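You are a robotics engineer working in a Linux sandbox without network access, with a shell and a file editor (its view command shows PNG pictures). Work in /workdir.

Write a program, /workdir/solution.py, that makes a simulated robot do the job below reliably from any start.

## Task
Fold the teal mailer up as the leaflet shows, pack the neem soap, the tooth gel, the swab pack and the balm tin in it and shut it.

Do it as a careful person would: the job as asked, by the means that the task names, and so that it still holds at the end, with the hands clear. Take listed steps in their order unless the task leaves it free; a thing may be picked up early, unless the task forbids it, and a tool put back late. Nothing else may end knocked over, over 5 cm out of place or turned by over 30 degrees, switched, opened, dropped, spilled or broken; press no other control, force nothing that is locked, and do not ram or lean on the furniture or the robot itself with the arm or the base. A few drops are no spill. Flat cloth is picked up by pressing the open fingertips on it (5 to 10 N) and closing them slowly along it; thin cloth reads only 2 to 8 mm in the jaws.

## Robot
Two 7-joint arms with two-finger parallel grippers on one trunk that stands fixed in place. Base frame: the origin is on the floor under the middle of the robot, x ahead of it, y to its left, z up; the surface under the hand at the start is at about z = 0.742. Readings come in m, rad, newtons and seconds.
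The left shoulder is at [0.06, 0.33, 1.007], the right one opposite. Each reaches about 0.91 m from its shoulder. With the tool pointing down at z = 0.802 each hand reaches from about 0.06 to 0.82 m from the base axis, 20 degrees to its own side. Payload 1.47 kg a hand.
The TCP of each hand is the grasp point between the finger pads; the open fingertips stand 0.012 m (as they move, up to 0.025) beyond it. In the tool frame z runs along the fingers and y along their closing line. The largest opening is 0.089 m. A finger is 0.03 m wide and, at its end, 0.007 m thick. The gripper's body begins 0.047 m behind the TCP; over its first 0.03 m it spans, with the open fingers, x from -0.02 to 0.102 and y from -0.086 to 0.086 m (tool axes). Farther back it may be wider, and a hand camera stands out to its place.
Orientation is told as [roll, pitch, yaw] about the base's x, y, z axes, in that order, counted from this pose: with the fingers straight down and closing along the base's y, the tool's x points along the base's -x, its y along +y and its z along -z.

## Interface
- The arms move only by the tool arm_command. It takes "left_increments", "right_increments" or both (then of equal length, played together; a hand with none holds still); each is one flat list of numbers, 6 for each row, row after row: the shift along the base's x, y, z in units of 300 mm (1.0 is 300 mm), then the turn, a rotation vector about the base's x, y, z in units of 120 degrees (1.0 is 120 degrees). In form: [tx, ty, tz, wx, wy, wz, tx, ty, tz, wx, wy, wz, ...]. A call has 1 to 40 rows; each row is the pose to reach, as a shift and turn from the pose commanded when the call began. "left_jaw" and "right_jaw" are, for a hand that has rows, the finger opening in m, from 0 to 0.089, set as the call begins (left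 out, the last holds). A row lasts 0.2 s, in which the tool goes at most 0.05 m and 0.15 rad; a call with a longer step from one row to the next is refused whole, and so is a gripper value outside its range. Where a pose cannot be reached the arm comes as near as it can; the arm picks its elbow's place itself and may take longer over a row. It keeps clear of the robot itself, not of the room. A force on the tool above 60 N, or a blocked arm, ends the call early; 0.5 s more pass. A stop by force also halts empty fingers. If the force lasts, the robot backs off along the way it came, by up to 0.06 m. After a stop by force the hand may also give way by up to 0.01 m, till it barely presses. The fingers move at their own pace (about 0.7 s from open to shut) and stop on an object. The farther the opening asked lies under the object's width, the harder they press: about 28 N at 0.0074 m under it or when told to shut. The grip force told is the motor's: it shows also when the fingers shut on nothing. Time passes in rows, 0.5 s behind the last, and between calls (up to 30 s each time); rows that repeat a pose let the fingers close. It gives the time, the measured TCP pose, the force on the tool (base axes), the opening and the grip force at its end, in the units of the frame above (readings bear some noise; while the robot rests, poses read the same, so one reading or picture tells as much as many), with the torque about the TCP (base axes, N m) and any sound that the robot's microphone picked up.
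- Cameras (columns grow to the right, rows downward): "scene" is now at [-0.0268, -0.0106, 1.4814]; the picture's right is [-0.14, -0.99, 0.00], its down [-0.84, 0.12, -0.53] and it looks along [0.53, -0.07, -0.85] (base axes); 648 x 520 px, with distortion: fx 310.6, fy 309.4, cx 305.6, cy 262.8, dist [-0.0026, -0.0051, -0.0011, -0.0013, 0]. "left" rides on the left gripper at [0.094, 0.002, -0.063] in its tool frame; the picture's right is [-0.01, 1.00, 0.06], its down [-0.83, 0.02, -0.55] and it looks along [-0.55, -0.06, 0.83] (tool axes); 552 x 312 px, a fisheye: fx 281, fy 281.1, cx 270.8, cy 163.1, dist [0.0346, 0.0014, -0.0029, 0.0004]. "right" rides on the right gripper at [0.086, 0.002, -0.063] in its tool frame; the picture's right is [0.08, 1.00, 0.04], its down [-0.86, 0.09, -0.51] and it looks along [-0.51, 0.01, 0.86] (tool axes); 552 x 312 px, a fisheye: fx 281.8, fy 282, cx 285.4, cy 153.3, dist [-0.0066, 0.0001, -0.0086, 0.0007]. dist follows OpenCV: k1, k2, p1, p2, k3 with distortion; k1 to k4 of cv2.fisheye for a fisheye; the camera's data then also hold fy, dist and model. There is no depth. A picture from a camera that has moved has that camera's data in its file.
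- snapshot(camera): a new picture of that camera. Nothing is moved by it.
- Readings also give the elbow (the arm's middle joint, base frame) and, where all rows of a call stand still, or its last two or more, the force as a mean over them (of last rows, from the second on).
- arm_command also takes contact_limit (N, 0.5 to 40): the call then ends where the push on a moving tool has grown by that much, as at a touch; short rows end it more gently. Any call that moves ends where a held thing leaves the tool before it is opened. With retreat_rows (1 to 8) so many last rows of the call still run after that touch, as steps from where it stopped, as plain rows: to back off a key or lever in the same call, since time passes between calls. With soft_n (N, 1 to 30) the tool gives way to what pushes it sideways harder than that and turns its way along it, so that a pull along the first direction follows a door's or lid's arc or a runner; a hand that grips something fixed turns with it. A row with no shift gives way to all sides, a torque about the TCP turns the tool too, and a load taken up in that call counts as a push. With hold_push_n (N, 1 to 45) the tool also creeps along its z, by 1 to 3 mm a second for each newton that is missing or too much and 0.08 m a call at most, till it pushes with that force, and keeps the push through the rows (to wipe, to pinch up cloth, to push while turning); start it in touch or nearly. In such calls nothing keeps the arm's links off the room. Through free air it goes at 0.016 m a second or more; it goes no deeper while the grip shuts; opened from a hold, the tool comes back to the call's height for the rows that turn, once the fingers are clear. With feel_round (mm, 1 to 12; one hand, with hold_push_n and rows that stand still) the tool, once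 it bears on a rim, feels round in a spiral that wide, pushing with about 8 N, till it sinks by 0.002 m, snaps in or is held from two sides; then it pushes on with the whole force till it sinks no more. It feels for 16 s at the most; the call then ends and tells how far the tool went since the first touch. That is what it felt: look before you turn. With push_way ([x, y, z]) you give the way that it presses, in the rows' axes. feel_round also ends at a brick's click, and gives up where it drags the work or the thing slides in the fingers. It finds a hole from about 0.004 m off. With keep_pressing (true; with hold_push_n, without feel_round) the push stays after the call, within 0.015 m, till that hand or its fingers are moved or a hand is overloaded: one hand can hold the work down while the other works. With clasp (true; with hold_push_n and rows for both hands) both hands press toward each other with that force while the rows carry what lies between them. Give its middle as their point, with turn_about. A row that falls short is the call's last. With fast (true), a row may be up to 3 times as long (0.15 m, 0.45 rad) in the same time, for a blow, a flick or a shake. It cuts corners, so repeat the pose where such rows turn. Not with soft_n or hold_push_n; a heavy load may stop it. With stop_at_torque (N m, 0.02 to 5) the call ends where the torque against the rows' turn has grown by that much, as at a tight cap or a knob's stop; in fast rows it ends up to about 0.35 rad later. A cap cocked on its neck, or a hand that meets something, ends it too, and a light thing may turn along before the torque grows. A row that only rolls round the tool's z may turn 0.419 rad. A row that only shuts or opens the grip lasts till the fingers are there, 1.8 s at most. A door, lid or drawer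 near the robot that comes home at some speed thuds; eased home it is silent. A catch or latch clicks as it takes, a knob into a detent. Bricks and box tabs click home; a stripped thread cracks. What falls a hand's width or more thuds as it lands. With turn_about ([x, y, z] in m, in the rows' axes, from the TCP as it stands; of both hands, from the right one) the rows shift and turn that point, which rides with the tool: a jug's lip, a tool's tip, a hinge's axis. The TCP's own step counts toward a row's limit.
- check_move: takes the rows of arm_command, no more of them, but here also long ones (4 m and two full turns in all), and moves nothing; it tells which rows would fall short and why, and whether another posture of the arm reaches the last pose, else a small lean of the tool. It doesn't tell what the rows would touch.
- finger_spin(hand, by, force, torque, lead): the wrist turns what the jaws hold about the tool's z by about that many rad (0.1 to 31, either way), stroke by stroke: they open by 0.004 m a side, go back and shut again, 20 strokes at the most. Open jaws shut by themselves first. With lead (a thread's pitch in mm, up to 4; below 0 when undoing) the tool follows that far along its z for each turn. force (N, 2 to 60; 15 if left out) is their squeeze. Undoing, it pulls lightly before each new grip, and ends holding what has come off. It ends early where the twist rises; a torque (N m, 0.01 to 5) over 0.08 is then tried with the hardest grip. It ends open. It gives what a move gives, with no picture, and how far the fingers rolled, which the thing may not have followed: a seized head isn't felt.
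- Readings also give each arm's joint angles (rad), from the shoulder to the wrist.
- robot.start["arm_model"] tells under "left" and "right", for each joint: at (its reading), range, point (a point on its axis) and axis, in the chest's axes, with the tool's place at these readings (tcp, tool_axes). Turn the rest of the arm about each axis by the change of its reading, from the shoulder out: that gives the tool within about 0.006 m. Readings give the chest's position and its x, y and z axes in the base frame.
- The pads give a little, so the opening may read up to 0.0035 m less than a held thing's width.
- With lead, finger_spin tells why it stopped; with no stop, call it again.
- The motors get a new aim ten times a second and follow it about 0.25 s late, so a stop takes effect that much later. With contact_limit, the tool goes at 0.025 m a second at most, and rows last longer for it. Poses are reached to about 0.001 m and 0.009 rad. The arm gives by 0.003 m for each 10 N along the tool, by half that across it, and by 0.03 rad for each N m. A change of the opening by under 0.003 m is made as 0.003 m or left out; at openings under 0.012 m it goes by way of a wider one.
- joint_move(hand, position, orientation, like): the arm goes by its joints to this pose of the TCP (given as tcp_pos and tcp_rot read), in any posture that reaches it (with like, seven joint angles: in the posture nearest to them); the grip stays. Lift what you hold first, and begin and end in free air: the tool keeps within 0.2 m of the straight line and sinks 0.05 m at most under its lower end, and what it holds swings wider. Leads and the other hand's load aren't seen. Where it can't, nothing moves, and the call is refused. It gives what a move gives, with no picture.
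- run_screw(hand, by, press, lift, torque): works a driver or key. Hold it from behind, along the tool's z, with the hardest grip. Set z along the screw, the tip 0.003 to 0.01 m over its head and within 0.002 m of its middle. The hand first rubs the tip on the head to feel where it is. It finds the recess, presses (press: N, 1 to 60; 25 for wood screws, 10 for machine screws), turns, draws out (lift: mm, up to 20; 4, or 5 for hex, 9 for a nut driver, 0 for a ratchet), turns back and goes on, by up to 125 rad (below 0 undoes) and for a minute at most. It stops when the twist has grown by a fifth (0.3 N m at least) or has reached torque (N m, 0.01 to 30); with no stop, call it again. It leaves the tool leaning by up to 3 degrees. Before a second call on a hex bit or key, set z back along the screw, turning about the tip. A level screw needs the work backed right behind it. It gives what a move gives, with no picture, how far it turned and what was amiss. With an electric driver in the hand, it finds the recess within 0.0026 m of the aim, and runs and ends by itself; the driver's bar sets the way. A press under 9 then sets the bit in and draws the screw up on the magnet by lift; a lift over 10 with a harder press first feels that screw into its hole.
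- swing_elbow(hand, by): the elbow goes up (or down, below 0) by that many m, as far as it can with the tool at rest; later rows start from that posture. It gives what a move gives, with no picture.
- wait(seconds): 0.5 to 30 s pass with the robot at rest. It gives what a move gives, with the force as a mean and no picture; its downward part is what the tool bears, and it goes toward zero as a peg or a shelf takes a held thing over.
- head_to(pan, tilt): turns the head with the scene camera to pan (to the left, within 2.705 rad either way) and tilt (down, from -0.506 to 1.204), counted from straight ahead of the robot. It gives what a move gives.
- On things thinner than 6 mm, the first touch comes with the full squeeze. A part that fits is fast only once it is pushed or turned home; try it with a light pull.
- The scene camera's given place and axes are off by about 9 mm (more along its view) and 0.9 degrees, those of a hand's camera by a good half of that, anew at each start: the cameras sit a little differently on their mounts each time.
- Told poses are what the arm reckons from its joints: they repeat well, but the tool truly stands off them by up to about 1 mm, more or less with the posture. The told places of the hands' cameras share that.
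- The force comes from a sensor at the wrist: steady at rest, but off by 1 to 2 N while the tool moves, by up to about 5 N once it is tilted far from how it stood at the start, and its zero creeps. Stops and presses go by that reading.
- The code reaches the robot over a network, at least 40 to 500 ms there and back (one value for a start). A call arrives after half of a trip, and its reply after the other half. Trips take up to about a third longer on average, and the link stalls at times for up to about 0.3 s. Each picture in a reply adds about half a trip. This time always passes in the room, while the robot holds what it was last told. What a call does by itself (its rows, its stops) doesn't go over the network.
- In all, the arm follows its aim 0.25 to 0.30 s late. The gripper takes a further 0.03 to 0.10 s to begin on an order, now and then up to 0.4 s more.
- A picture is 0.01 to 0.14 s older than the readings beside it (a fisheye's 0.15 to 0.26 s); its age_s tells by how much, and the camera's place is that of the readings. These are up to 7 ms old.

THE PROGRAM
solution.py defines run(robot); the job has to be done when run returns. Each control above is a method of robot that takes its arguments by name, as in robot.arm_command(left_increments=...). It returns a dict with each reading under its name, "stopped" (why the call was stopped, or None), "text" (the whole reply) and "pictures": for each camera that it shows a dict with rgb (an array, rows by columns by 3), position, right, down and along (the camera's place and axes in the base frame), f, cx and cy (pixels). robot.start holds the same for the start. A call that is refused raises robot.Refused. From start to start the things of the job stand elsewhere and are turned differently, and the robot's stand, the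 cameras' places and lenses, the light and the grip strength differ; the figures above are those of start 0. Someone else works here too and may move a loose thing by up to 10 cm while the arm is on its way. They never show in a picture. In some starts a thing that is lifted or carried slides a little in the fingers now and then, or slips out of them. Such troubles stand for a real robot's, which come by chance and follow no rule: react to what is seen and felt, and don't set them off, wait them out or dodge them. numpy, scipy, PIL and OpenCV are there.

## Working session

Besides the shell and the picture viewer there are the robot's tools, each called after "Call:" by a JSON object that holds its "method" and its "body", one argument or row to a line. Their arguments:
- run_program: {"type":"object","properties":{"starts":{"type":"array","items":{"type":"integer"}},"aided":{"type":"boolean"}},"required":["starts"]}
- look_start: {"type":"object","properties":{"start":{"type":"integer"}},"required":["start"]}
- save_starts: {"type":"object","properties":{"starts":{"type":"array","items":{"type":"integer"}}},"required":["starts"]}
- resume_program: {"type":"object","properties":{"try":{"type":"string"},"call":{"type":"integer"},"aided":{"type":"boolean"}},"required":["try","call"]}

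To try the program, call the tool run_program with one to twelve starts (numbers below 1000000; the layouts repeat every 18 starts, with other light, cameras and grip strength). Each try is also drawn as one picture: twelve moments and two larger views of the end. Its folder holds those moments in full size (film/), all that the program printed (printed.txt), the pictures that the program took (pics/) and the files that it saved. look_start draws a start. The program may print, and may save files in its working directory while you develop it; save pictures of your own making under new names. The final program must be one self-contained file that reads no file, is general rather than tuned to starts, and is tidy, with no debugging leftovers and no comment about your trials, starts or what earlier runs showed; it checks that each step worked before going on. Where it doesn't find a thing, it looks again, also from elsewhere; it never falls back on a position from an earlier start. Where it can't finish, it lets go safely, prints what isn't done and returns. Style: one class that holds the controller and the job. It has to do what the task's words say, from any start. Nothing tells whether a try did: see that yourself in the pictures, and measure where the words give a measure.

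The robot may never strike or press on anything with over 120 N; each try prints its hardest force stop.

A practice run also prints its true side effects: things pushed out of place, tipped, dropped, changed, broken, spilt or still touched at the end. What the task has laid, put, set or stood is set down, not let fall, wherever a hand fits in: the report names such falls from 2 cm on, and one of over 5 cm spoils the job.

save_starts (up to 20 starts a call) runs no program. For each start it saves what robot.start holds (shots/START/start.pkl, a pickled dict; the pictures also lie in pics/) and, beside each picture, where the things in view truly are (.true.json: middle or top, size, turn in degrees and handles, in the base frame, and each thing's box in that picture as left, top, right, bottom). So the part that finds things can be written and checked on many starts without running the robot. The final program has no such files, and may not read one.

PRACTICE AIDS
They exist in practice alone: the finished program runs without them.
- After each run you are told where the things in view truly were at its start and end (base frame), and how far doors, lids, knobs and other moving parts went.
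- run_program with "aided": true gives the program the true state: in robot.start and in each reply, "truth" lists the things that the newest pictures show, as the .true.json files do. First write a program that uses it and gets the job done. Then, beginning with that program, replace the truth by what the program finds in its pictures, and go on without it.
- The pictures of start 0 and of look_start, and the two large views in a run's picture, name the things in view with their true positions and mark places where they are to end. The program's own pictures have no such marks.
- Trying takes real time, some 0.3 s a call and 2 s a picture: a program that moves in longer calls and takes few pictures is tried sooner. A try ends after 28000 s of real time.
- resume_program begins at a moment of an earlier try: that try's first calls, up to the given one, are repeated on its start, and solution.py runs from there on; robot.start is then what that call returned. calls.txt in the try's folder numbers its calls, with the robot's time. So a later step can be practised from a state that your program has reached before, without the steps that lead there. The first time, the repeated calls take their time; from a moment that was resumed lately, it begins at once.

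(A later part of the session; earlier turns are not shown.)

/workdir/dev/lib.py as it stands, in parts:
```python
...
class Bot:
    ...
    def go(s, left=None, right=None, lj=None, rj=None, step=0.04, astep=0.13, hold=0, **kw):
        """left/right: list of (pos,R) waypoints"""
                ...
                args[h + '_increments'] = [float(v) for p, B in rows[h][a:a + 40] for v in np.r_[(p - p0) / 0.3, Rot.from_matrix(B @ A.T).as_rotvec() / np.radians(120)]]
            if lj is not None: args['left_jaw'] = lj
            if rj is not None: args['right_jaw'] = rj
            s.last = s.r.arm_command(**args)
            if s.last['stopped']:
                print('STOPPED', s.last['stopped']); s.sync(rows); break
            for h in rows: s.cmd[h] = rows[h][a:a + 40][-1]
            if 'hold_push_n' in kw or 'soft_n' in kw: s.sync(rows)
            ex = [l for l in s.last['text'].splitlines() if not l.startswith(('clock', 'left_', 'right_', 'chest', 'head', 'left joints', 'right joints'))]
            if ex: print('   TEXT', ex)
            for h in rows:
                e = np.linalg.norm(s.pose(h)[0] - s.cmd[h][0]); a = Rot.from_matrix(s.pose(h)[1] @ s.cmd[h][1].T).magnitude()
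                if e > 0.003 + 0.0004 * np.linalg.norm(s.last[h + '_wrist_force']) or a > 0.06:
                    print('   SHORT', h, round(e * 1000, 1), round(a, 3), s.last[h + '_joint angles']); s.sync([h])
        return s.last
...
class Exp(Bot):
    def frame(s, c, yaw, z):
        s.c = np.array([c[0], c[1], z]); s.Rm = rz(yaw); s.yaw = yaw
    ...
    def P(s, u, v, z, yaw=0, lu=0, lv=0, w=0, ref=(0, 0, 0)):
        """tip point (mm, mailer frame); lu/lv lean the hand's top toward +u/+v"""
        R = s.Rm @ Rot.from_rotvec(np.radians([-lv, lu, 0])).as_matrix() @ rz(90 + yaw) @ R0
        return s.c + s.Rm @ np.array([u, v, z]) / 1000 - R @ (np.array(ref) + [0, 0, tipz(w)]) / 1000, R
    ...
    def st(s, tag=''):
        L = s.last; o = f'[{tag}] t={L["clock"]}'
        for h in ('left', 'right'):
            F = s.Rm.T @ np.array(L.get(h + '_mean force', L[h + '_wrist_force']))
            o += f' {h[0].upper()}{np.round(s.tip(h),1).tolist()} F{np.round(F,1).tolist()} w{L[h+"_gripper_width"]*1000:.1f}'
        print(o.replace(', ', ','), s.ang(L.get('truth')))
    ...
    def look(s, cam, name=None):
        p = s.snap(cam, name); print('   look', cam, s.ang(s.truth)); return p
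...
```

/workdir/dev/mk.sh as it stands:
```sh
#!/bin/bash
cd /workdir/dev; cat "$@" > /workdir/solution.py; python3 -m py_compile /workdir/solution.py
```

```bash
cd /workdir && cat $(ls -d runs/* | tail -1)/log.txt | sed '4,$s/t=.* R\[/R[/'
```

```text
   SHORT left 11.8 0.01 [1.079, 0.737, -0.627, 1.724, 0.86, 1.044, 1.428]
[L] t=14.4 L[31.5,44.4,7.5] F[-1.2,-4.5,19.6] w0.0 R[29.8,-125.4,30.0] F[0.2,0.2,0.1] w0.0 M[0, 0, 2] y-0 t0 
   look right M[0, 0, 2] y-0 t0 
[down] R[29.8,-122.8,0.1] F[0.1,-0.1,0.7] w0.0 M[0, 0, 2] y-0 t0 
[push] R[29.8,-116.6,0.3] F[0.1,0.0,0.2] w0.0 M[0, 0, 2] y-0 t0 
[push] R[29.5,-115.8,0.1] F[0.0,-0.4,1.8] w0.0 M[0, 0, 2] y-0 t0 
[push] R[29.8,-115.8,0.2] F[0.4,-2.8,1.4] w0.0 M[0, 0, 2] y-0 t0 
[push] R[29.9,-115.7,0.2] F[0.5,-4.3,1.7] w0.0 M[0, 0, 2] y-0 t0 
[push] R[29.9,-115.7,0.2] F[0.8,-5.8,2.2] w0.0 M[0, 0, 2] y-0 t0 
[push] R[29.9,-115.7,0.2] F[0.9,-6.1,2.4] w0.0 M[1, 0, 2] y-0 t0 
[push] R[29.9,-115.6,0.3] F[1.2,-7.8,3.0] w0.0 M[1, 0, 2] y-0 t0 
[arc2] R[30.0,-115.5,0.3] F[0.2,-7.1,0.6] w0.0 M[1, 0, 2] y1 t0 
[arc4] R[30.4,-114.9,1.1] F[-0.1,-6.6,-0.6] w0.0 M[1, 1, 2] y1 t0 FW=1
[arc6] R[30.8,-114.6,2.4] F[-0.2,-6.6,-0.9] w0.0 M[1, 1, 2] y1 t0 FW=2
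[arc10] R[30.6,-114.3,5.2] F[0.5,-6.7,-1.1] w0.0 M[1, 1, 3] y1 t1 BW=1 FW=2
[arc15] R[31.0,-113.9,8.7] F[0.9,-7.9,-1.1] w0.0 M[1, 1, 4] y1 t2 BW=2 FW=3
   SHORT right 6.4 0.016 [1.196, 0.257, -0.332, 2.353, 0.175, 0.564, -2.257]
[arc20] R[31.1,-113.6,11.7] F[0.7,-8.0,-0.9] w0.0 M[0, 2, 5] y1 t3 BW=3 FW=3
   SHORT right 7.0 0.017 [1.194, 0.243, -0.354, 2.335, 0.141, 0.572, -2.232]
[arc30] R[28.8,-97.7,23.7] F[0.1,0.3,0.2] w0.0 M[1, 3, 2] y2 t0 FW=1 Row=1
[arc40] R[30.1,-100.5,27.3] F[0.0,-0.2,-0.1] w0.0 M[1, 3, 2] y2 t0 FW=1 Row=1
[off] R[30.2,-130.4,14.8] F[-0.1,-0.4,-0.1] w0.0 M[1, 3, 2] y2 t0 FW=1 Low=1 Row=1
   look right M[1, 3, 2] y2 t0 FW=1 Low=1 Row=1
[low push] R[29.8,-95.3,10.0] F[-0.1,0.0,0.1] w0.0 M[1, 3, 2] y2 t0 FW=1 Row=1
[bend60] R[30.4,-94.1,26.1] F[-0.1,-0.0,0.1] w0.0 M[1, 3, 2] y2 t0 FW=1 Row=1
[free] R[30.0,-115.4,26.4] F[0.2,0.1,0.0] w0.0 M[1, 3, 2] y2 t0 FW=1 Low=1 Row=1
[bend90] R[30.3,-69.0,26.1] F[0.1,0.2,0.1] w0.0 M[1, 3, 2] y2 t0 FW=1 Row=1
[free] R[30.3,-115.9,26.4] F[0.0,-0.1,0.2] w0.0 M[1, 3, 2] y2 t0 FW=1 Low=1 Row=1
[bend110] R[29.9,-60.3,26.5] F[0.1,0.1,0.0] w0.0 M[1, 3, 2] y2 t0 FW=1 Row=1
[free] R[30.7,-115.4,25.9] F[-0.0,0.2,0.0] w0.0 M[1, 3, 2] y2 t0 FW=1 Low=1 Row=1
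   TEXT ['right hand out of reach, approached as far as the arm can: row 7 (row 7: the arm would meet the other arm; short by 0.004 m and 0.0 rad)']
   SHORT right 4.4 0.006 [1.159, 0.318, -0.408, 2.224, 0.201, 0.637, -2.37]
[bend130] R[30.1,-52.7,26.3] F[-0.0,0.2,-0.2] w0.0 M[1, 3, 2] y2 t0 FW=1 Row=1
[free] R[30.1,-115.1,26.6] F[0.2,0.0,-0.0] w0.0 M[1, 3, 2] y2 t0 FW=1 Low=1 Row=1
   TEXT ['right hand out of reach, approached as far as the arm can: row 8 (row 8: the arm would meet the other arm; short by 0.009 m and 0.0 rad)']
   SHORT right 17.7 0.007 [1.114, 0.311, -0.368, 2.227, 0.199, 0.632, -2.374]
[bend145] R[30.4,-52.1,26.4] F[0.1,0.0,0.0] w0.0 M[1, 3, 2] y2 t0 FW=1 Row=1
[free] R[29.9,-115.2,26.6] F[0.2,-0.0,-0.0] w0.0 M[1, 3, 2] y2 t0 FW=1 Low=1 Row=1
   look right M[1, 3, 2] y2 t0 FW=1 Low=1 Row=1
[wait] R[30.0,-115.0,26.6] F[0.2,0.1,-0.1] w0.0 M[1, 3, 2] y2 t0 FW=1 Low=1 Row=1
[wait] R[30.0,-115.0,26.6] F[0.1,0.1,-0.1] w0.0 M[1, 3, 2] y2 t0 FW=1 Low=1 Row=1
```

```bash
cd /workdir && python3 - <<'E'
s=open('dev/lib.py').read()
s=s.replace("if e > 0.003 + 0.0004 * np.linalg.norm(s.last[h + '_wrist_force']) or a > 0.06:","if h + ' hand out of reach' in s.last['text']:")
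open('dev/lib.py','w').write(s)
E
cat > dev/e2.py <<'E'
def run(robot):
    b = Exp(robot); b.frame([0.463, 0.0128], -99.6, 0.7423); P = b.P
    b.go(left=[P(-170, 0, 150, yaw=y, w=89) for y in (0, 90, 180)], right=P(170, -100, 100), lj=0.0, rj=0.0)
    kl = dict(yaw=180, lu=-30, ref=(0, -7, 0))
    k = dict(yaw=0, w=0, lu=25, ref=(-15, -7, 0)); z0 = -0.3; U = 30
    b.go(left=P(30, 20, 30, **kl), right=P(30, -110, 30, **k))
    b.go(left=P(30, 20, -12, **kl), step=0.02); b.st('L')
    b.look('right')
    b.go(right=P(U, -108, z0, **k), step=0.02, hold=2); b.st('down')
    for v in np.arange(-100, -90, 2.0):
        b.go(right=P(U, v, z0, **k), hold=2); b.st('push')
        if np.linalg.norm(b.last['right_wrist_force'][:2]) > 8: break
    L = -52.4 - v
    for a in (4, 8, 12, 16, 20, 25, 30, 40, 50):
        r = np.radians(a)
        b.go(right=P(U, -52.4 - L * np.cos(r), z0 + 47 * np.sin(r), **k), hold=2); b.st(f'arc{a}')
    b.go(right=P(U, -115, 15, **k), hold=2); b.st('off')
    b.look('right')
    b.go(right=P(U, -110, 10, **k));
    b.go(right=P(U, -80, 10, **k), step=0.005, hold=2); b.st('low push')
    for a in (60, 90, 110, 130, 145):
        r = np.radians(a)
        b.go(right=P(U, -52.4 - max(25 / np.tan(r), 49 * np.cos(r) if a < 90 else -99) - 1.5 / np.sin(r), 26.5, **k), hold=2, step=0.01); b.st(f'bend{a}')
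        b.go(right=P(U, -100, 26.5, **k), hold=2, step=0.01); b.st(f'free')
    b.look('right')
    for k in range(2):
        b.last = robot.wait(seconds=10); b.st('wait')
E
dev/mk.sh lib.py e2.py
```

```text
(no output)
```

Call:
{"method": "run_program", "body": {
  "starts": [0],
  "aided": true
}}

```text
start 0: the program ran to its end; ended at 84 s after 35 calls; force stops 0; side effects: parcel is still touched; picture: runs/008_start0/film.png
truly, at the start (base frame, m): teal mailer middle [0.463, 0.013, 0.744], turned -100.0 degrees; neem soap middle [0.455, -0.401, 0.753], turned 117.0 degrees; teal mailer inside top [0.467, 0.012, 0.745], turned -100.0 degrees; tooth gel middle [0.404, 0.303, 0.753], turned -53.0 degrees; swab pack middle [0.54, -0.229, 0.751], turned -70.0 degrees; balm tin middle [0.566, 0.267, 0.752], turned 33.0 degrees; teal mailer right wall top middle [0.438, -0.136, 0.744], turned to 0.0 degrees (shut 90.0, open 0.0); teal mailer right inner wall middle [0.434, -0.163, 0.744], turned to 0.0 degrees (shut 90.0, open 0.0); teal mailer right outer wall middle [0.443, -0.109, 0.744], turned to 0.0 degrees (shut 90.0, open 0.0); teal mailer right back ear middle [0.518, -0.116, 0.744], turned to 0.0 degrees (shut 90.0, open 0.0); teal mailer right front ear middle [0.369, -0.091, 0.744], turned to -0.0 degrees (shut 90.0, open 0.0); teal mailer left front ear middle [0.408, 0.141, 0.744], turned to -0.0 degrees (shut 90.0, open 0.0); teal mailer left inner wall middle [0.493, 0.188, 0.744], turned to 0.0 degrees (shut 90.0, open 0.0); teal mailer left wall top middle [0.488, 0.161, 0.744], turned to 0.0 degrees (shut 90.0, open 0.0); teal mailer left outer wall middle [0.483, 0.134, 0.744], turned to 0.0 degrees (shut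 90.0, open 0.0); teal mailer right lid wing middle [0.597, -0.116, 0.744], turned to 0.0 degrees (shut 90.0, open 0.0)
truly, at the end (base frame, m): teal mailer middle [0.464, 0.012, 0.744], turned -99.0 degrees; neem soap middle [0.455, -0.401, 0.753], turned 117.0 degrees; teal mailer inside top [0.468, 0.012, 0.745], turned -99.0 degrees; tooth gel middle [0.404, 0.303, 0.753], turned -53.0 degrees; swab pack middle [0.54, -0.229, 0.751], turned -70.0 degrees; balm tin middle [0.566, 0.267, 0.752], turned 33.0 degrees; teal mailer back wall middle [0.54, -0.001, 0.744], turned to 0.0 degrees (shut 90.0, open 0.0); teal mailer front wall middle [0.388, 0.025, 0.744], turned to 0.5 degrees (shut 90.0, open 0.0); teal mailer right outer wall middle [0.444, -0.109, 0.744], turned to 0.0 degrees (shut 90.0, open 0.0); teal mailer right front ear middle [0.37, -0.091, 0.744], turned to 0.0 degrees (shut 90.0, open 0.0); teal mailer right back ear middle [0.519, -0.116, 0.744], turned to 0.0 degrees (shut 90.0, open 0.0); teal mailer right wall top middle [0.439, -0.137, 0.744], turned to -0.0 degrees (shut 90.0, open 0.0); teal mailer lid middle [0.614, -0.013, 0.744], turned to -0.0 degrees (shut 90.0, open 0.0); teal mailer left outer wall middle [0.484, 0.134, 0.744], turned to 0.0 degrees (shut 90.0, open 0.0); teal mailer left back ear middle [0.558, 0.116, 0.744], turned to 0.0 degrees (shut 90.0, open 0.0); teal mailer right lid wing middle [0.598, -0.116, 0.744], turned to -0.0 degrees (shut 90.0, open 0.0)
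truly, parts that move: teal mailer right wall top turns from 90 (shut) to 0 (open) degrees: 0 at the start, 0 to 0 on the way, -0 at the end; teal mailer right inner wall turns from 90 (shut) to 0 (open) degrees: 0 at the start, 0 to 0 on the way, 0 at the end; teal mailer right outer wall turns from 90 (shut) to 0 (open) degrees: 0 at the start, 0 to 0 on the way, 0 at the end; teal mailer right back ear turns from 90 (shut) to 0 (open) degrees: 0 at the start, 0 to 0 on the way, 0 at the end; teal mailer right front ear turns from 90 (shut) to 0 (open) degrees: -0 at the start, -0 to -0 on the way, 0 at the end; teal mailer left front ear turns from 90 (shut) to 0 (open) degrees: -0 at the start, -0 to -0 on the way, 0 at the end; teal mailer left inner wall turns from 90 (shut) to 0 (open) degrees: 0 at the start, 0 to 0 on the way, 0 at the end; teal mailer left wall top turns from 90 (shut) to 0 (open) degrees: 0 at the start, 0 to 0 on the way, 0 at the end
```

```bash
cd /workdir && cat $(ls -d runs/* | tail -1)/log.txt | sed '4,$s/t=.* R\[/R[/'
```

```text
[L] t=11.5 L[37.2,23.4,4.7] F[-1.8,-6.1,24.4] w0.0 R[23.5,-125.3,33.0] F[0.4,-0.4,0.5] w0.0 M[0, 0, 2] y-0 t0 
   look right M[0, 0, 2] y-0 t0 
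[down] t=13.6 L[37.1,23.5,4.6] F[-1.9,-6.1,24.4] w0.0 R[23.8,-123.1,2.3] F[0.1,-0.2,0.2] w0.0 M[0, 0, 2] y-0 t0 
[push] R[23.5,-117.2,2.7] F[0.4,-2.7,0.6] w0.0 M[0, 0, 2] y-0 t0 
[push] R[23.2,-117.2,2.6] F[1.2,-5.1,0.7] w0.0 M[0, 0, 2] y-0 t0 
[push] R[23.3,-117.1,2.6] F[0.4,-7.3,0.9] w0.0 M[0, 0, 2] y-0 t0 
[push] R[23.0,-116.9,2.4] F[0.9,-9.5,1.3] w0.0 M[1, 0, 2] y-0 t0 
[arc4] R[23.0,-116.7,4.8] F[-0.1,-9.6,-0.5] w0.0 M[1, 1, 2] y-0 t0 FW=3
[arc8] R[22.9,-115.8,8.3] F[-0.3,-8.8,-0.8] w0.0 M[1, 1, 2] y-0 t0 FW=5
[arc12] R[24.0,-108.3,12.6] F[0.3,-0.0,0.4] w0.0 M[1, 1, 2] y-0 t0 
[arc16] R[23.7,-107.6,15.5] F[0.2,-0.3,0.4] w0.0 M[1, 1, 2] y-0 t0 
[arc20] R[23.9,-107.0,19.0] F[0.1,-0.4,0.3] w0.0 M[1, 1, 2] y-0 t0 
[arc25] R[23.5,-105.4,22.6] F[0.2,-0.3,0.3] w0.0 M[1, 1, 2] y-0 t0 
[arc30] R[23.5,-103.7,26.5] F[0.1,-0.4,0.2] w0.0 M[1, 1, 2] y-0 t0 
[arc40] R[23.5,-99.5,33.1] F[0.3,-0.4,0.5] w0.0 M[1, 1, 2] y-0 t0 
[arc50] R[23.5,-94.6,38.7] F[0.1,-0.4,0.3] w0.0 M[1, 1, 2] y-0 t0 
[off] R[23.7,-129.9,18.5] F[0.2,-0.5,0.2] w0.0 M[1, 1, 2] y-0 t0 
   look right M[1, 1, 2] y-0 t0 
[low push] R[23.3,-95.7,13.2] F[0.2,-0.2,0.2] w0.0 M[1, 1, 2] y-0 t0 
[bend60] R[23.4,-94.2,29.9] F[0.2,-0.4,0.6] w0.0 M[1, 1, 2] y-0 t0 
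[free] R[23.4,-115.3,29.8] F[0.1,-0.3,0.4] w0.0 M[1, 1, 2] y-0 t0 
[bend90] R[23.9,-69.5,29.3] F[0.2,-0.2,0.3] w0.0 M[1, 1, 2] y-0 t0 
[free] R[23.4,-115.3,29.4] F[0.1,-0.4,0.6] w0.0 M[1, 1, 2] y-0 t0 
[bend110] R[23.3,-59.6,29.9] F[-0.1,-0.4,0.4] w0.0 M[1, 1, 2] y-0 t0 
[free] R[23.3,-115.0,30.1] F[0.1,-0.3,0.5] w0.0 M[1, 1, 2] y-0 t0 
[bend130] R[23.2,-48.9,29.5] F[0.1,-0.0,0.2] w0.0 M[1, 1, 2] y-0 t0 
[free] R[23.4,-115.1,29.8] F[0.1,-0.5,0.3] w0.0 M[1, 1, 2] y-0 t0 
[bend145] R[23.9,-34.5,29.4] F[0.0,0.0,0.4] w0.0 M[1, 1, 2] y-0 t0 
[free] R[23.7,-115.1,29.5] F[0.1,-0.3,0.2] w0.0 M[1, 1, 2] y-0 t0 
   look right M[1, 1, 2] y-0 t0 
[wait] R[23.7,-115.1,29.5] F[0.2,-0.2,0.2] w0.0 M[1, 1, 2] y1 t0 
[wait] R[23.7,-115.0,29.5] F[0.1,-0.2,0.2] w0.0 M[1, 1, 2] y1 t0 
```

```bash
cd /workdir && cat > dev/e2.py <<'E'
def run(robot):
    b = Exp(robot); b.frame([0.463, 0.0128], -99.6, 0.7423); P = b.P
    b.go(left=[P(-170, 0, 150, yaw=y, w=89) for y in (0, 90, 180)], right=[P(170, -60, 150, yaw=-y, w=89) for y in (0, 90, 180, 260)], lj=0.0)
    kl = dict(yaw=180, lu=-40, ref=(0, 7, 0))
    k = dict(yaw=90, w=89, lu=10, lv=-3, ref=(15, 44.4, 0)); z0 = -0.3; U = 40
    b.go(left=P(30, 25, 30, **kl), right=P(U, -110, 30, **k))
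    b.go(left=P(30, 25, -10, **kl), step=0.02); b.st('L')
    b.look('right')
    b.go(right=P(U, -108, z0, **k), step=0.02, hold=2); b.st('down')
    for v in np.arange(-100, -90, 2.0):
        b.go(right=P(U, v, z0, **k), hold=2); b.st('push')
        if np.linalg.norm(b.last['right_wrist_force'][:2]) > 8: break
    L = -52.4 - v
    for a in (4, 8, 12, 16, 20, 25, 30, 40, 50):
        r = np.radians(a)
        b.go(right=P(U, -52.4 - L * np.cos(r), z0 + L * np.sin(r), **k), hold=2); b.st(f'arc{a}')
    b.go(right=P(U, -115, 15, **k), hold=2); b.st('off')
    b.look('right')
    b.go(right=P(U, -110, 10, **k));
    b.go(right=P(U, -80, 10, **k), step=0.005, hold=2); b.st('low push')
    for a in (60, 90, 110, 130, 145):
        r = np.radians(a)
        b.go(right=P(U, -52.4 - max(25 / np.tan(r), 49 * np.cos(r) if a < 90 else -99) - 1.5 / np.sin(r), 26.5, **k), hold=2, step=0.01); b.st(f'bend{a}')
        b.go(right=P(U, -100, 26.5, **k), hold=2, step=0.01); b.st(f'free')
    b.look('right')
    for k in range(2):
        b.last = robot.wait(seconds=10); b.st('wait')
E
dev/mk.sh lib.py e2.py
```

```text
(no output)
```

Call:
{"method": "run_program", "body": {
  "starts": [0],
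  "aided": true
}}

```text
start 0: the program ran to its end; ended at 88 s after 37 calls; force stops 1, the hardest at 60 N; side effects: parcel is still touched; parcel back is still touched; picture: runs/009_start0/film.png
truly, at the start (base frame, m): teal mailer middle [0.463, 0.013, 0.744], turned -100.0 degrees; neem soap middle [0.455, -0.401, 0.753], turned 117.0 degrees; teal mailer inside top [0.467, 0.012, 0.745], turned -100.0 degrees; tooth gel middle [0.404, 0.303, 0.753], turned -53.0 degrees; swab pack middle [0.54, -0.229, 0.751], turned -70.0 degrees; balm tin middle [0.566, 0.267, 0.752], turned 33.0 degrees; teal mailer right wall top middle [0.438, -0.136, 0.744], turned to 0.0 degrees (shut 90.0, open 0.0); teal mailer right inner wall middle [0.434, -0.163, 0.744], turned to 0.0 degrees (shut 90.0, open 0.0); teal mailer right outer wall middle [0.443, -0.109, 0.744], turned to 0.0 degrees (shut 90.0, open 0.0); teal mailer right back ear middle [0.518, -0.116, 0.744], turned to 0.0 degrees (shut 90.0, open 0.0); teal mailer right front ear middle [0.369, -0.091, 0.744], turned to -0.0 degrees (shut 90.0, open 0.0); teal mailer left front ear middle [0.408, 0.141, 0.744], turned to -0.0 degrees (shut 90.0, open 0.0); teal mailer left inner wall middle [0.493, 0.188, 0.744], turned to 0.0 degrees (shut 90.0, open 0.0); teal mailer left wall top middle [0.488, 0.161, 0.744], turned to 0.0 degrees (shut 90.0, open 0.0); teal mailer left outer wall middle [0.483, 0.134, 0.744], turned to 0.0 degrees (shut 90.0, open 0.0); teal mailer right lid wing middle [0.597, -0.116, 0.744], turned to 0.0 degrees (shut 90.0, open 0.0)
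truly, at the end (base frame, m): teal mailer middle [0.467, 0.012, 0.744], turned -99.0 degrees; neem soap middle [0.455, -0.401, 0.753], turned 117.0 degrees; teal mailer inside top [0.471, 0.012, 0.745], turned -99.0 degrees; tooth gel middle [0.404, 0.303, 0.753], turned -53.0 degrees; swab pack middle [0.54, -0.229, 0.751], turned -70.0 degrees; balm tin middle [0.566, 0.267, 0.752], turned 33.0 degrees; teal mailer back wall middle [0.543, 0.0, 0.744], turned to -0.0 degrees (shut 90.0, open 0.0); teal mailer front wall middle [0.391, 0.025, 0.744], turned to 0.1 degrees (shut 90.0, open 0.0); teal mailer right front ear middle [0.374, -0.092, 0.744], turned to -0.0 degrees (shut 90.0, open 0.0); teal mailer lid middle [0.618, -0.012, 0.744], turned to 0.0 degrees (shut 90.0, open 0.0); teal mailer right outer wall middle [0.447, -0.109, 0.744], turned to 0.0 degrees (shut 90.0, open 0.0); teal mailer left back ear middle [0.56, 0.117, 0.744], turned to 0.1 degrees (shut 90.0, open 0.0); teal mailer right back ear middle [0.523, -0.116, 0.744], turned to 0.1 degrees (shut 90.0, open 0.0); teal mailer left outer wall middle [0.486, 0.134, 0.744], turned to 0.1 degrees (shut 90.0, open 0.0); teal mailer right wall top middle [0.443, -0.136, 0.744], turned to -0.0 degrees (shut 90.0, open 0.0); teal mailer left front ear middle [0.411, 0.141, 0.744], turned to 0.0 degrees (shut 90.0, open 0.0)
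truly, parts that move: teal mailer right wall top turns from 90 (shut) to 0 (open) degrees: 0 at the start, 0 to 0 on the way, -0 at the end; teal mailer right inner wall turns from 90 (shut) to 0 (open) degrees: 0 at the start, 0 to 0 on the way, 0 at the end; teal mailer right outer wall turns from 90 (shut) to 0 (open) degrees: 0 at the start, 0 to 0.1 on the way, 0 at the end; teal mailer right back ear turns from 90 (shut) to 0 (open) degrees: 0 at the start, 0 to 0.1 on the way, 0.1 at the end; teal mailer right front ear turns from 90 (shut) to 0 (open) degrees: -0 at the start, -0 to -0 on the way, -0 at the end; teal mailer left front ear turns from 90 (shut) to 0 (open) degrees: -0 at the start, -0 to -0 on the way, 0 at the end; teal mailer left inner wall turns from 90 (shut) to 0 (open) degrees: 0 at the start, 0 to 0 on the way, 0 at the end; teal mailer left wall top turns from 90 (shut) to 0 (open) degrees: 0 at the start, 0 to 0 on the way, 0 at the end
```

```bash
cd /workdir && cat $(ls -d runs/* | tail -1)/log.txt | sed '3,$s/t=.* R\[/R[/'
```

```text
[L] t=13.2 L[25.9,28.5,6.9] F[-5.4,-13.7,41.6] w0.0 R[25.8,-66.0,35.2] F[0.1,0.1,0.2] w88.7 M[0, 0, 2] y-0 t0 
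   look right M[0, 0, 2] y-0 t0 
[down] R[26.1,-64.0,5.4] F[0.2,0.2,0.9] w88.7 M[0, 0, 2] y-0 t0 
[push] R[25.4,-56.4,5.1] F[0.3,-0.9,1.6] w88.7 M[1, 0, 2] y-0 t0 
[push] R[25.3,-56.0,4.8] F[0.6,-3.5,2.7] w88.7 M[1, 0, 2] y-0 t0 
[push] R[25.2,-55.9,4.5] F[0.6,-5.0,2.0] w88.7 M[1, 0, 2] y-0 t0 
[push] R[25.3,-55.8,4.6] F[1.0,-7.7,3.0] w89.3 M[1, 0, 2] y-0 t0 
[push] R[25.2,-55.6,4.4] F[2.2,-10.8,5.0] w89.3 M[1, 0, 2] y-0 t0 
[arc4] R[25.4,-55.5,5.0] F[0.4,-9.9,0.1] w89.3 M[1, 1, 2] y-0 t0 
[arc8] R[25.8,-55.0,7.5] F[-0.1,-9.6,-0.6] w89.3 M[1, 1, 2] y1 t0 FW=3
[arc12] R[25.7,-54.6,10.0] F[-0.5,-9.4,-1.3] w89.3 M[1, 1, 2] y1 t0 FW=6
[arc16] R[26.5,-53.0,12.8] F[0.8,-9.6,-1.1] w89.3 M[0, 2, 2] y1 t0 FW=8
[arc20] R[24.9,-45.2,17.9] F[0.3,-0.4,0.0] w88.7 M[0, 2, 2] y1 t0 
[arc25] R[25.2,-44.6,21.8] F[0.1,-0.0,0.0] w88.7 M[0, 2, 2] y1 t0 
[arc30] R[25.3,-42.7,24.6] F[0.2,-0.2,0.1] w88.7 M[0, 2, 2] y1 t0 
[arc40] R[25.2,-38.8,30.3] F[0.3,-0.2,0.1] w88.7 M[0, 2, 2] y1 t0 
[arc50] R[25.2,-34.4,34.7] F[0.0,-1.9,-0.7] w88.4 M[0, 2, 2] y1 t0 
[off] R[25.1,-71.0,20.7] F[0.1,-0.1,0.1] w88.7 M[0, 2, 2] y1 t0 
   look right M[0, 2, 2] y1 t0 
[low push] R[25.1,-35.9,15.7] F[0.3,-0.6,0.0] w88.7 M[0, 2, 2] y1 t0 
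[bend60] R[25.1,-34.4,31.4] F[0.3,-0.6,0.3] w88.7 M[0, 2, 2] y1 t0 
[free] R[25.0,-55.7,31.1] F[0.2,0.0,0.3] w88.7 M[0, 2, 2] y1 t0 
[bend90] R[24.2,-24.6,29.7] F[7.6,-29.0,8.8] w86.0 M[0, 2, 2] y1 t0 
[free] R[25.1,-54.9,31.3] F[-0.1,-0.2,-0.0] w88.7 M[0, 2, 2] y1 t0 
[bend110] R[23.5,-19.6,29.2] F[9.4,-35.9,11.4] w85.1 M[0, 3, 2] y1 t0 
[free] R[25.1,-55.3,31.3] F[0.1,-0.2,-0.0] w88.7 M[0, 3, 2] y1 t0 
[bend130] R[25.0,11.7,31.0] F[0.0,-0.1,0.2] w88.7 M[0, 3, 2] y1 t0 
[free] R[25.6,-54.7,31.5] F[0.3,-0.2,0.1] w88.7 M[0, 2, 2] y1 t0 
STOPPED stopped in row 11 (right hand): the force on the tool passed its limit at 60 N (the readings are from after the stop) (hand on the other arm); the commanded pose is now the measured one
[bend145] R[18.3,-2.3,32.0] F[9.3,-55.1,17.2] w84.1 M[-1, 4, 2] y1 t0 
   TEXT ['stops so far: 1, the hardest at 60 N']
[free] R[25.3,-59.4,26.0] F[0.2,-0.1,0.3] w82.8 M[-1, 4, 2] y1 t0 
   look right M[-1, 4, 2] y1 t0 
[wait] R[25.2,-59.2,26.0] F[0.1,-0.0,0.2] w82.8 M[0, 4, 2] y1 t0 
[wait] R[25.2,-59.2,26.0] F[0.1,0.0,0.2] w82.8 M[0, 4, 2] y1 t0 
```

```bash
cd /workdir && cat > dev/e3.py <<'E'
def run(robot):
    b = Exp(robot); b.frame([0.463, 0.0128], -99.6, 0.7423); P = b.P
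    b.go(right=P(250, -40, 100), left=P(-130, 0, 60, w=89, lu=0))
    b.go(left=P(-130, 0, -5, w=89), step=0.02); b.st()
    b.look('left')
    def drag(name, u, v, z, **k):
        b.go(right=P(u, v, z + 40, **k), rj=k['w'] / 1000, hold=2)
        b.go(right=P(u, v, z - 3, **k), step=0.02, hold=2); b.st(name + ' down')
        b.go(right=P(u, v + 15, z - 3, **k), step=0.004, hold=2); b.st(name + ' +')
        b.go(right=P(u, v - 10, z - 3, **k), step=0.004, hold=2); b.st(name + ' -')
        b.go(right=P(u, v, z + 40, **k))
    for n, u, v, z in (('table', 240, -30, 0), ('card', 90, 0, 3)):
        drag(n + ' closed', u, v, z, w=0)
        drag(n + ' outer', u, v, z, w=0, lu=25, ref=(0, -7, 0))
        drag(n + ' padcorner', u, v, z, w=89, lu=-0.0, lv=-25, ref=(15, 0, 0))
    b.go(left=P(-200, 0, 100, w=89))
    drag('free', 0, 0, 3, w=89)
    b.go(right=P(0, 0, 0, w=89), step=0.02)
    b.go(right=P(0, -55, 0, w=89, yaw=8), step=0.01, hold=2); b.st('moved')
    b.go(right=P(0, -55, 60, w=89, yaw=8)); b.st('moved')
E
dev/mk.sh lib.py e3.py
```

```text
(no output)
```

Call:
{"method": "run_program", "body": {
  "starts": [0],
  "aided": true
}}

```text
start 0: the program ran to its end; ended at 80 s after 42 calls; force stops 1, the hardest at 60 N; side effects: none; picture: runs/010_start0/film.png
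truly, at the start (base frame, m): teal mailer middle [0.463, 0.013, 0.744], turned -100.0 degrees; neem soap middle [0.455, -0.401, 0.753], turned 117.0 degrees; teal mailer inside top [0.467, 0.012, 0.745], turned -100.0 degrees; tooth gel middle [0.404, 0.303, 0.753], turned -53.0 degrees; swab pack middle [0.54, -0.229, 0.751], turned -70.0 degrees; balm tin middle [0.566, 0.267, 0.752], turned 33.0 degrees; teal mailer right wall top middle [0.438, -0.136, 0.744], turned to 0.0 degrees (shut 90.0, open 0.0); teal mailer right inner wall middle [0.434, -0.163, 0.744], turned to 0.0 degrees (shut 90.0, open 0.0); teal mailer right outer wall middle [0.443, -0.109, 0.744], turned to 0.0 degrees (shut 90.0, open 0.0); teal mailer right back ear middle [0.518, -0.116, 0.744], turned to 0.0 degrees (shut 90.0, open 0.0); teal mailer right front ear middle [0.369, -0.091, 0.744], turned to -0.0 degrees (shut 90.0, open 0.0); teal mailer left front ear middle [0.408, 0.141, 0.744], turned to -0.0 degrees (shut 90.0, open 0.0); teal mailer left inner wall middle [0.493, 0.188, 0.744], turned to 0.0 degrees (shut 90.0, open 0.0); teal mailer left wall top middle [0.488, 0.161, 0.744], turned to 0.0 degrees (shut 90.0, open 0.0); teal mailer left outer wall middle [0.483, 0.134, 0.744], turned to 0.0 degrees (shut 90.0, open 0.0); teal mailer right lid wing middle [0.597, -0.116, 0.744], turned to 0.0 degrees (shut 90.0, open 0.0)
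truly, at the end (base frame, m): teal mailer middle [0.458, 0.014, 0.744], turned -100.0 degrees; neem soap middle [0.455, -0.401, 0.753], turned 117.0 degrees; teal mailer inside top [0.462, 0.013, 0.745], turned -100.0 degrees; tooth gel middle [0.404, 0.303, 0.753], turned -53.0 degrees; swab pack middle [0.54, -0.229, 0.751], turned -70.0 degrees; balm tin middle [0.566, 0.267, 0.752], turned 33.0 degrees; teal mailer front wall middle [0.382, 0.026, 0.744], turned to 0.0 degrees (shut 90.0, open 0.0); teal mailer left inner wall middle [0.487, 0.189, 0.744], turned to 0.1 degrees (shut 90.0, open 0.0); teal mailer left wall top middle [0.483, 0.162, 0.744], turned to -0.1 degrees (shut 90.0, open 0.0); teal mailer right front ear middle [0.364, -0.09, 0.744], turned to 0.0 degrees (shut 90.0, open 0.0); teal mailer left front ear middle [0.403, 0.142, 0.744], turned to 0.0 degrees (shut 90.0, open 0.0); teal mailer left outer wall middle [0.478, 0.135, 0.744], turned to 0.0 degrees (shut 90.0, open 0.0); teal mailer back wall middle [0.534, 0.001, 0.744], turned to -0.0 degrees (shut 90.0, open 0.0); teal mailer right outer wall middle [0.437, -0.108, 0.744], turned to 0.0 degrees (shut 90.0, open 0.0); teal mailer left back ear middle [0.552, 0.117, 0.744], turned to 0.0 degrees (shut 90.0, open 0.0); teal mailer right wall top middle [0.433, -0.135, 0.744], turned to 0.0 degrees (shut 90.0, open 0.0)
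truly, parts that move: teal mailer right wall top turns from 90 (shut) to 0 (open) degrees: 0 at the start, 0 to 0 on the way, 0 at the end; teal mailer right inner wall turns from 90 (shut) to 0 (open) degrees: 0 at the start, 0 to 0 on the way, 0 at the end; teal mailer right outer wall turns from 90 (shut) to 0 (open) degrees: 0 at the start, 0 to 0 on the way, 0 at the end; teal mailer right back ear turns from 90 (shut) to 0 (open) degrees: 0 at the start, 0 to 0 on the way, 0 at the end; teal mailer right front ear turns from 90 (shut) to 0 (open) degrees: -0 at the start, -0 to -0 on the way, 0 at the end; teal mailer left front ear turns from 90 (shut) to 0 (open) degrees: -0 at the start, -0 to -0 on the way, 0 at the end; teal mailer left inner wall turns from 90 (shut) to 0 (open) degrees: 0 at the start, 0 to 0.1 on the way, 0.1 at the end; teal mailer left wall top turns from 90 (shut) to 0 (open) degrees: 0 at the start, -0.1 to 0 on the way, -0.1 at the end
```

```bash
cd /workdir && cat $(ls -d runs/* | tail -1)/log.txt | sed '3,$s/t=.* R\[/R[/'
```

```text
[] t=3.8 L[-129.6,2.4,3.6] F[-1.3,-4.2,16.7] w90.0 R[250.0,-40.5,112.8] F[0.0,-0.1,0.2] w88.7 M[0, 0, 2] y-0 t0 
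   look left M[0, 0, 2] y-0 t0 
STOPPED stopped in row 5 (right hand): the force on the tool passed its limit at 60 N (the readings are from after the stop); the commanded pose is now the measured one
[table closed down] R[240.0,-30.3,0.2] F[2.2,-2.4,10.3] w0.0 M[0, 0, 2] y-0 t0 
   TEXT ['stops so far: 1, the hardest at 60 N']
[table closed +] R[238.7,-16.8,0.0] F[1.0,-8.8,14.7] w0.0 M[0, 0, 2] y-0 t0 
   TEXT ['stops so far: 1, the hardest at 60 N']
[table closed -] R[238.4,-34.6,0.2] F[1.0,4.6,8.1] w0.0 M[0, 0, 2] y-0 t0 
   TEXT ['stops so far: 1, the hardest at 60 N']
   TEXT ['stops so far: 1, the hardest at 60 N']
   TEXT ['stops so far: 1, the hardest at 60 N']
[table outer down] R[234.3,-29.3,1.1] F[1.8,-1.5,7.2] w0.0 M[0, 0, 2] y-0 t0 
   TEXT ['stops so far: 1, the hardest at 60 N']
[table outer +] R[233.1,-14.7,1.1] F[0.0,-2.2,6.5] w0.4 M[0, 0, 2] y-0 t0 
   TEXT ['stops so far: 1, the hardest at 60 N']
[table outer -] R[233.0,-37.7,1.3] F[0.3,1.8,7.0] w0.4 M[0, 0, 2] y-0 t0 
   TEXT ['stops so far: 1, the hardest at 60 N']
   TEXT ['stops so far: 1, the hardest at 60 N']
   TEXT ['stops so far: 1, the hardest at 60 N']
[table padcorner down] R[237.3,-15.4,7.3] F[-1.9,-1.1,8.5] w89.6 M[0, 0, 2] y-0 t0 
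   TEXT ['stops so far: 1, the hardest at 60 N']
[table padcorner +] R[238.3,-3.2,5.9] F[-0.3,-5.2,11.4] w90.4 M[0, 0, 2] y-0 t0 
   TEXT ['stops so far: 1, the hardest at 60 N']
[table padcorner -] R[238.7,-21.0,6.7] F[0.8,5.2,9.6] w89.6 M[0, 0, 2] y-0 t0 
   TEXT ['stops so far: 1, the hardest at 60 N']
   TEXT ['stops so far: 1, the hardest at 60 N']
   TEXT ['stops so far: 1, the hardest at 60 N']
[card closed down] R[89.0,1.1,2.9] F[0.9,-1.0,6.1] w0.0 M[0, 0, 2] y-0 t0 
   TEXT ['stops so far: 1, the hardest at 60 N']
[card closed +] R[88.2,15.1,3.0] F[-0.2,-2.0,6.5] w0.0 M[0, 0, 2] y-0 t0 
   TEXT ['stops so far: 1, the hardest at 60 N']
[card closed -] R[89.0,-7.1,3.0] F[0.2,1.7,5.6] w0.0 M[0, 0, 2] y-0 t0 
   TEXT ['stops so far: 1, the hardest at 60 N']
   TEXT ['stops so far: 1, the hardest at 60 N']
   TEXT ['stops so far: 1, the hardest at 60 N']
[card outer down] R[83.5,0.9,4.1] F[0.8,-0.8,4.6] w0.0 M[0, 0, 2] y-0 t0 
   TEXT ['stops so far: 1, the hardest at 60 N']
[card outer +] R[82.4,15.6,4.0] F[-0.2,-1.7,5.8] w0.0 M[0, 0, 2] y-0 t0 
   TEXT ['stops so far: 1, the hardest at 60 N']
[card outer -] R[82.5,-7.0,4.1] F[0.1,0.9,5.0] w0.0 M[0, 0, 2] y-0 t0 
   TEXT ['stops so far: 1, the hardest at 60 N']
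   TEXT ['stops so far: 1, the hardest at 60 N']
   TEXT ['stops so far: 1, the hardest at 60 N']
[card padcorner down] R[88.8,14.6,9.1] F[1.3,-1.0,6.2] w89.3 M[0, 0, 2] y-0 t0 
   TEXT ['stops so far: 1, the hardest at 60 N']
[card padcorner +] R[88.1,28.3,8.5] F[0.4,-2.8,6.3] w90.0 M[0, 0, 2] y-0 t0 
STOPPED stopped in row 5 (right hand): the held thing left the tool; the commanded pose is now the measured one
[card padcorner -] R[88.7,17.0,9.3] F[0.4,-0.4,0.9] w88.7 M[0, 0, 2] y-0 t0 
   TEXT ['stops so far: 1, the hardest at 60 N']
   TEXT ['stops so far: 1, the hardest at 60 N']
   TEXT ['stops so far: 1, the hardest at 60 N']
   TEXT ['stops so far: 1, the hardest at 60 N']
[free down] R[-0.5,0.8,3.0] F[1.1,-0.6,5.8] w89.3 M[0, 0, 2] y-0 t0 
   TEXT ['stops so far: 1, the hardest at 60 N']
[free +] R[-1.6,14.3,2.8] F[0.1,-3.3,6.7] w89.3 M[0, 2, 2] y-0 t0 
   TEXT ['stops so far: 1, the hardest at 60 N']
[free -] R[-0.6,-7.2,3.0] F[0.4,2.4,5.4] w89.3 M[1, 1, 2] y-0 t0 
   TEXT ['stops so far: 1, the hardest at 60 N']
   TEXT ['stops so far: 1, the hardest at 60 N']
   TEXT ['stops so far: 1, the hardest at 60 N']
[moved] R[-0.5,-53.0,3.0] F[-0.0,2.9,6.4] w89.3 M[0, -5, 2] y-0 t0 
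   TEXT ['stops so far: 1, the hardest at 60 N']
[moved] R[0.5,-54.7,59.9] F[-0.2,-0.2,-0.3] w88.7 M[0, -5, 2] y-0 t0 
```

```bash
cd /workdir && sed -i "s/'left joints', 'right joints'))/'left joints', 'right joints', 'stops so far'))/" dev/lib.py && cat > dev/e3.py <<'E'
def run(robot):
    b = Exp(robot); b.frame([0.463, 0.0128], -99.6, 0.7423); P = b.P
    b.go(right=P(178, 70, 60), left=P(-178, 70, 60), lj=0.0, rj=0.0, hold=3)
    b.go(right=P(178, 70, 6), left=P(-178, 70, 6))
    b.go(right=P(178, 70, 0.3), left=P(-178, 70, 0.3), step=0.003)
    b.frame([0.395, 0.0], -91.75, 0.7423)
    b.go(right=P(178, 63.5, 0.3), left=P(-178, 63.5, 0.3), step=0.01); b.st('pushed')
    b.go(right=P(178, 68, 50), left=P(-178, 68, 50)); b.st('pushed')
    b.go(left=[P(-170, 0, 150, yaw=y) for y in (0, 90, 180)], right=P(100, -120, 100))
    kl = dict(yaw=180, lu=-30, ref=(0, 7, 0))
    k = dict(yaw=0, lu=15, lv=-25, ref=(-15, 0, 0)); U = 40
    b.go(left=P(-10, 20, 20, **kl), right=P(U, -115, 30, **k))
    b.go(left=P(-10, 20, -4, **kl), step=0.005); b.st('L')
    b.look('right')
    b.go(right=P(U, -115, -10, **k), step=0.01, hold=2); b.st('down')
    b.go(right=P(U, -97, -10, **k), step=0.01, hold=2); b.st('down')
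    for v, z in ((-94, -8), (-92, -5), (-91, -2), (-90, 2), (-88, 6), (-86, 10), (-83, 15), (-80, 20)):
        b.go(right=P(U, v, z, **k), hold=2); b.st('up')
    b.go(right=P(U, -110, 20, **k), hold=2, step=0.005); b.st('off')
    b.look('right')
E
dev/mk.sh lib.py e3.py
```

```text
(no output)
```

Call:
{"method": "run_program", "body": {
  "starts": [0],
  "aided": true
}}

```text
start 0: the program ran to its end; ended at 39 s after 21 calls; force stops 0; side effects: parcel is still touched; picture: runs/011_start0/film.png
truly, at the start (base frame, m): teal mailer middle [0.463, 0.013, 0.744], turned -100.0 degrees; neem soap middle [0.455, -0.401, 0.753], turned 117.0 degrees; teal mailer inside top [0.467, 0.012, 0.745], turned -100.0 degrees; tooth gel middle [0.404, 0.303, 0.753], turned -53.0 degrees; swab pack middle [0.54, -0.229, 0.751], turned -70.0 degrees; balm tin middle [0.566, 0.267, 0.752], turned 33.0 degrees; teal mailer right wall top middle [0.438, -0.136, 0.744], turned to 0.0 degrees (shut 90.0, open 0.0); teal mailer right inner wall middle [0.434, -0.163, 0.744], turned to 0.0 degrees (shut 90.0, open 0.0); teal mailer right outer wall middle [0.443, -0.109, 0.744], turned to 0.0 degrees (shut 90.0, open 0.0); teal mailer right back ear middle [0.518, -0.116, 0.744], turned to 0.0 degrees (shut 90.0, open 0.0); teal mailer right front ear middle [0.369, -0.091, 0.744], turned to -0.0 degrees (shut 90.0, open 0.0); teal mailer left front ear middle [0.408, 0.141, 0.744], turned to -0.0 degrees (shut 90.0, open 0.0); teal mailer left inner wall middle [0.493, 0.188, 0.744], turned to 0.0 degrees (shut 90.0, open 0.0); teal mailer left wall top middle [0.488, 0.161, 0.744], turned to 0.0 degrees (shut 90.0, open 0.0); teal mailer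 left outer wall middle [0.483, 0.134, 0.744], turned to 0.0 degrees (shut 90.0, open 0.0); teal mailer right lid wing middle [0.597, -0.116, 0.744], turned to 0.0 degrees (shut 90.0, open 0.0)
truly, at the end (base frame, m): teal mailer middle [0.397, 0.01, 0.744], turned -90.0 degrees; neem soap middle [0.455, -0.401, 0.753], turned 117.0 degrees; teal mailer inside top [0.401, 0.01, 0.745], turned -90.0 degrees; tooth gel middle [0.404, 0.303, 0.753], turned -53.0 degrees; swab pack middle [0.54, -0.229, 0.751], turned -70.0 degrees; balm tin middle [0.566, 0.267, 0.752], turned 33.0 degrees; teal mailer back wall middle [0.475, 0.01, 0.744], turned to 0.1 degrees (shut 90.0, open 0.0); teal mailer front wall middle [0.321, 0.01, 0.75], turned to 14.7 degrees (shut 90.0, open 0.0); teal mailer right front ear middle [0.322, -0.108, 0.75], turned to 0.0 degrees (shut 90.0, open 0.0); teal mailer left outer wall middle [0.397, 0.133, 0.744], turned to 0.1 degrees (shut 90.0, open 0.0); teal mailer left back ear middle [0.473, 0.128, 0.744], turned to 0.1 degrees (shut 90.0, open 0.0); teal mailer lid middle [0.55, 0.01, 0.744], turned to -0.0 degrees (shut 90.0, open 0.0); teal mailer left wall top middle [0.397, 0.161, 0.744], turned to -0.0 degrees (shut 90.0, open 0.0); teal mailer left front ear middle [0.322, 0.127, 0.75], turned to 0.0 degrees (shut 90.0, open 0.0); teal mailer right outer wall middle [0.397, -0.113, 0.744], turned to 0.0 degrees (shut 90.0, open 0.0); teal mailer right back ear middle [0.473, -0.108, 0.744], turned to 0.0 degrees (shut 90.0, open 0.0)
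truly, parts that move: teal mailer right wall top turns from 90 (shut) to 0 (open) degrees: 0 at the start, 0 to 0 on the way, -0 at the end; teal mailer right inner wall turns from 90 (shut) to 0 (open) degrees: 0 at the start, 0 to 0 on the way, 0 at the end; teal mailer right outer wall turns from 90 (shut) to 0 (open) degrees: 0 at the start, 0 to 0 on the way, 0 at the end; teal mailer right back ear turns from 90 (shut) to 0 (open) degrees: 0 at the start, 0 to 0 on the way, 0 at the end; teal mailer right front ear turns from 90 (shut) to 0 (open) degrees: -0 at the start, -0 to -0 on the way, 0 at the end; teal mailer left front ear turns from 90 (shut) to 0 (open) degrees: -0 at the start, -0 to -0 on the way, 0 at the end; teal mailer left inner wall turns from 90 (shut) to 0 (open) degrees: 0 at the start, 0 to 0 on the way, 0 at the end; teal mailer left wall top turns from 90 (shut) to 0 (open) degrees: 0 at the start, 0 to 0 on the way, -0 at the end
```

```bash
cd /workdir && d=$(ls -d runs/* | tail -1); cat $d/log.txt | sed '3,$s/t=.* R\[/R[/'; tail -4 $d/calls.txt
```

```text
[pushed] t=8.1 L[-178.1,63.5,1.1] F[-0.4,0.9,2.9] w0.0 R[178.0,63.8,0.4] F[0.4,0.3,0.3] w0.0 M[-11, 0, 2] y1 t0 
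[pushed] t=9.3 L[-178.2,67.0,49.7] F[-0.2,-0.2,0.1] w0.0 R[177.6,67.9,50.0] F[-0.2,0.1,0.1] w0.0 M[-10, -1, 2] y1 t0 
[L] R[39.6,-128.5,23.8] F[0.5,-0.3,0.5] w0.0 M[-10, -1, 2] y1 t0 
   look right M[-10, -1, 2] y1 t0 
[down] R[38.6,-128.6,-16.3] F[0.5,-0.2,0.1] w0.0 M[-10, -1, 2] y1 t0 
[down] R[39.7,-112.0,-16.4] F[0.8,-2.6,0.2] w0.0 M[-10, -1, 2] y1 t0 
[up] R[39.8,-111.5,-15.3] F[0.8,-6.3,-0.1] w0.0 M[-10, -1, 2] y1 t0 FW=2
[up] R[40.6,-110.1,-12.9] F[1.4,-6.8,-1.3] w0.0 M[-10, 0, 2] y1 t0 FW=4
[up] R[40.5,-109.9,-10.4] F[2.0,-7.2,-1.9] w0.0 M[-10, 0, 2] y1 t0 FW=8
[up] R[41.0,-108.1,-6.4] F[2.4,-6.7,-2.9] w0.0 M[-10, 1, 2] y2 t0 FW=12
[up] R[41.2,-107.3,-3.7] F[3.2,-7.6,-3.6] w0.0 M[-10, 1, 2] y2 t0 FW=15
[up] R[41.1,-104.8,0.6] F[3.0,-7.6,-3.1] w0.0 M[-10, 2, 2] y2 t0 FW=20
[up] R[41.2,-102.6,6.1] F[3.3,-8.3,-2.1] w0.0 M[-10, 2, 2] y2 t0 FW=27
[up] R[40.4,-98.9,12.2] F[2.6,-7.7,-1.2] w0.0 M[-10, 2, 2] y2 t0 FW=36
[off] R[39.7,-123.9,13.8] F[0.4,-0.2,0.3] w0.0 M[-10, 2, 2] y2 t0 FW=15
   look right M[-10, 2, 2] y2 t0 FW=15
18 34.6 s arm_command
19 36.0 s arm_command
20 38.4 s arm_command
21 38.7 s snapshot
```

```bash
cd /workdir && cat > dev/e3.py <<'E'
def run(robot):
    b = Exp(robot); P = b.P
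    b.frame([0.397, 0.010], -90.1, 0.7423)
    k = dict(yaw=0, lu=15, ref=(-15, 0, 0)); U = 20
    b.go(right=P(U, -110, 8, **k), step=0.01); b.st()
    b.go(right=P(U, -99, 8, **k), step=0.01); b.st()
    for a in (25, 40, 60, 75, 90, 105, 120, 135, 145):
        r = np.radians(a)
        if a < 90: v, z = -52.4 - 49 * np.cos(r) + 5, 49 * np.sin(r) - 10
        else: v, z = -52.4 - 38 * np.cos(r) + 2, 38 * np.sin(r)
        if a > 60: b.go(right=P(U, -95, 30, **k))
        b.go(right=P(U, v, z, **k), hold=2, step=0.01); b.st(f'bend{a}')
        if a == 105:
            b.last = robot.wait(seconds=10); b.st('wait')
        if a >= 60: b.go(right=P(U, -100, 30, **k), hold=2, step=0.01); b.st(f'free')
    b.look('right')
    for k in range(2):
        b.last = robot.wait(seconds=20); b.st('wait')
E
dev/mk.sh lib.py e3.py
```

```text
(no output)
```

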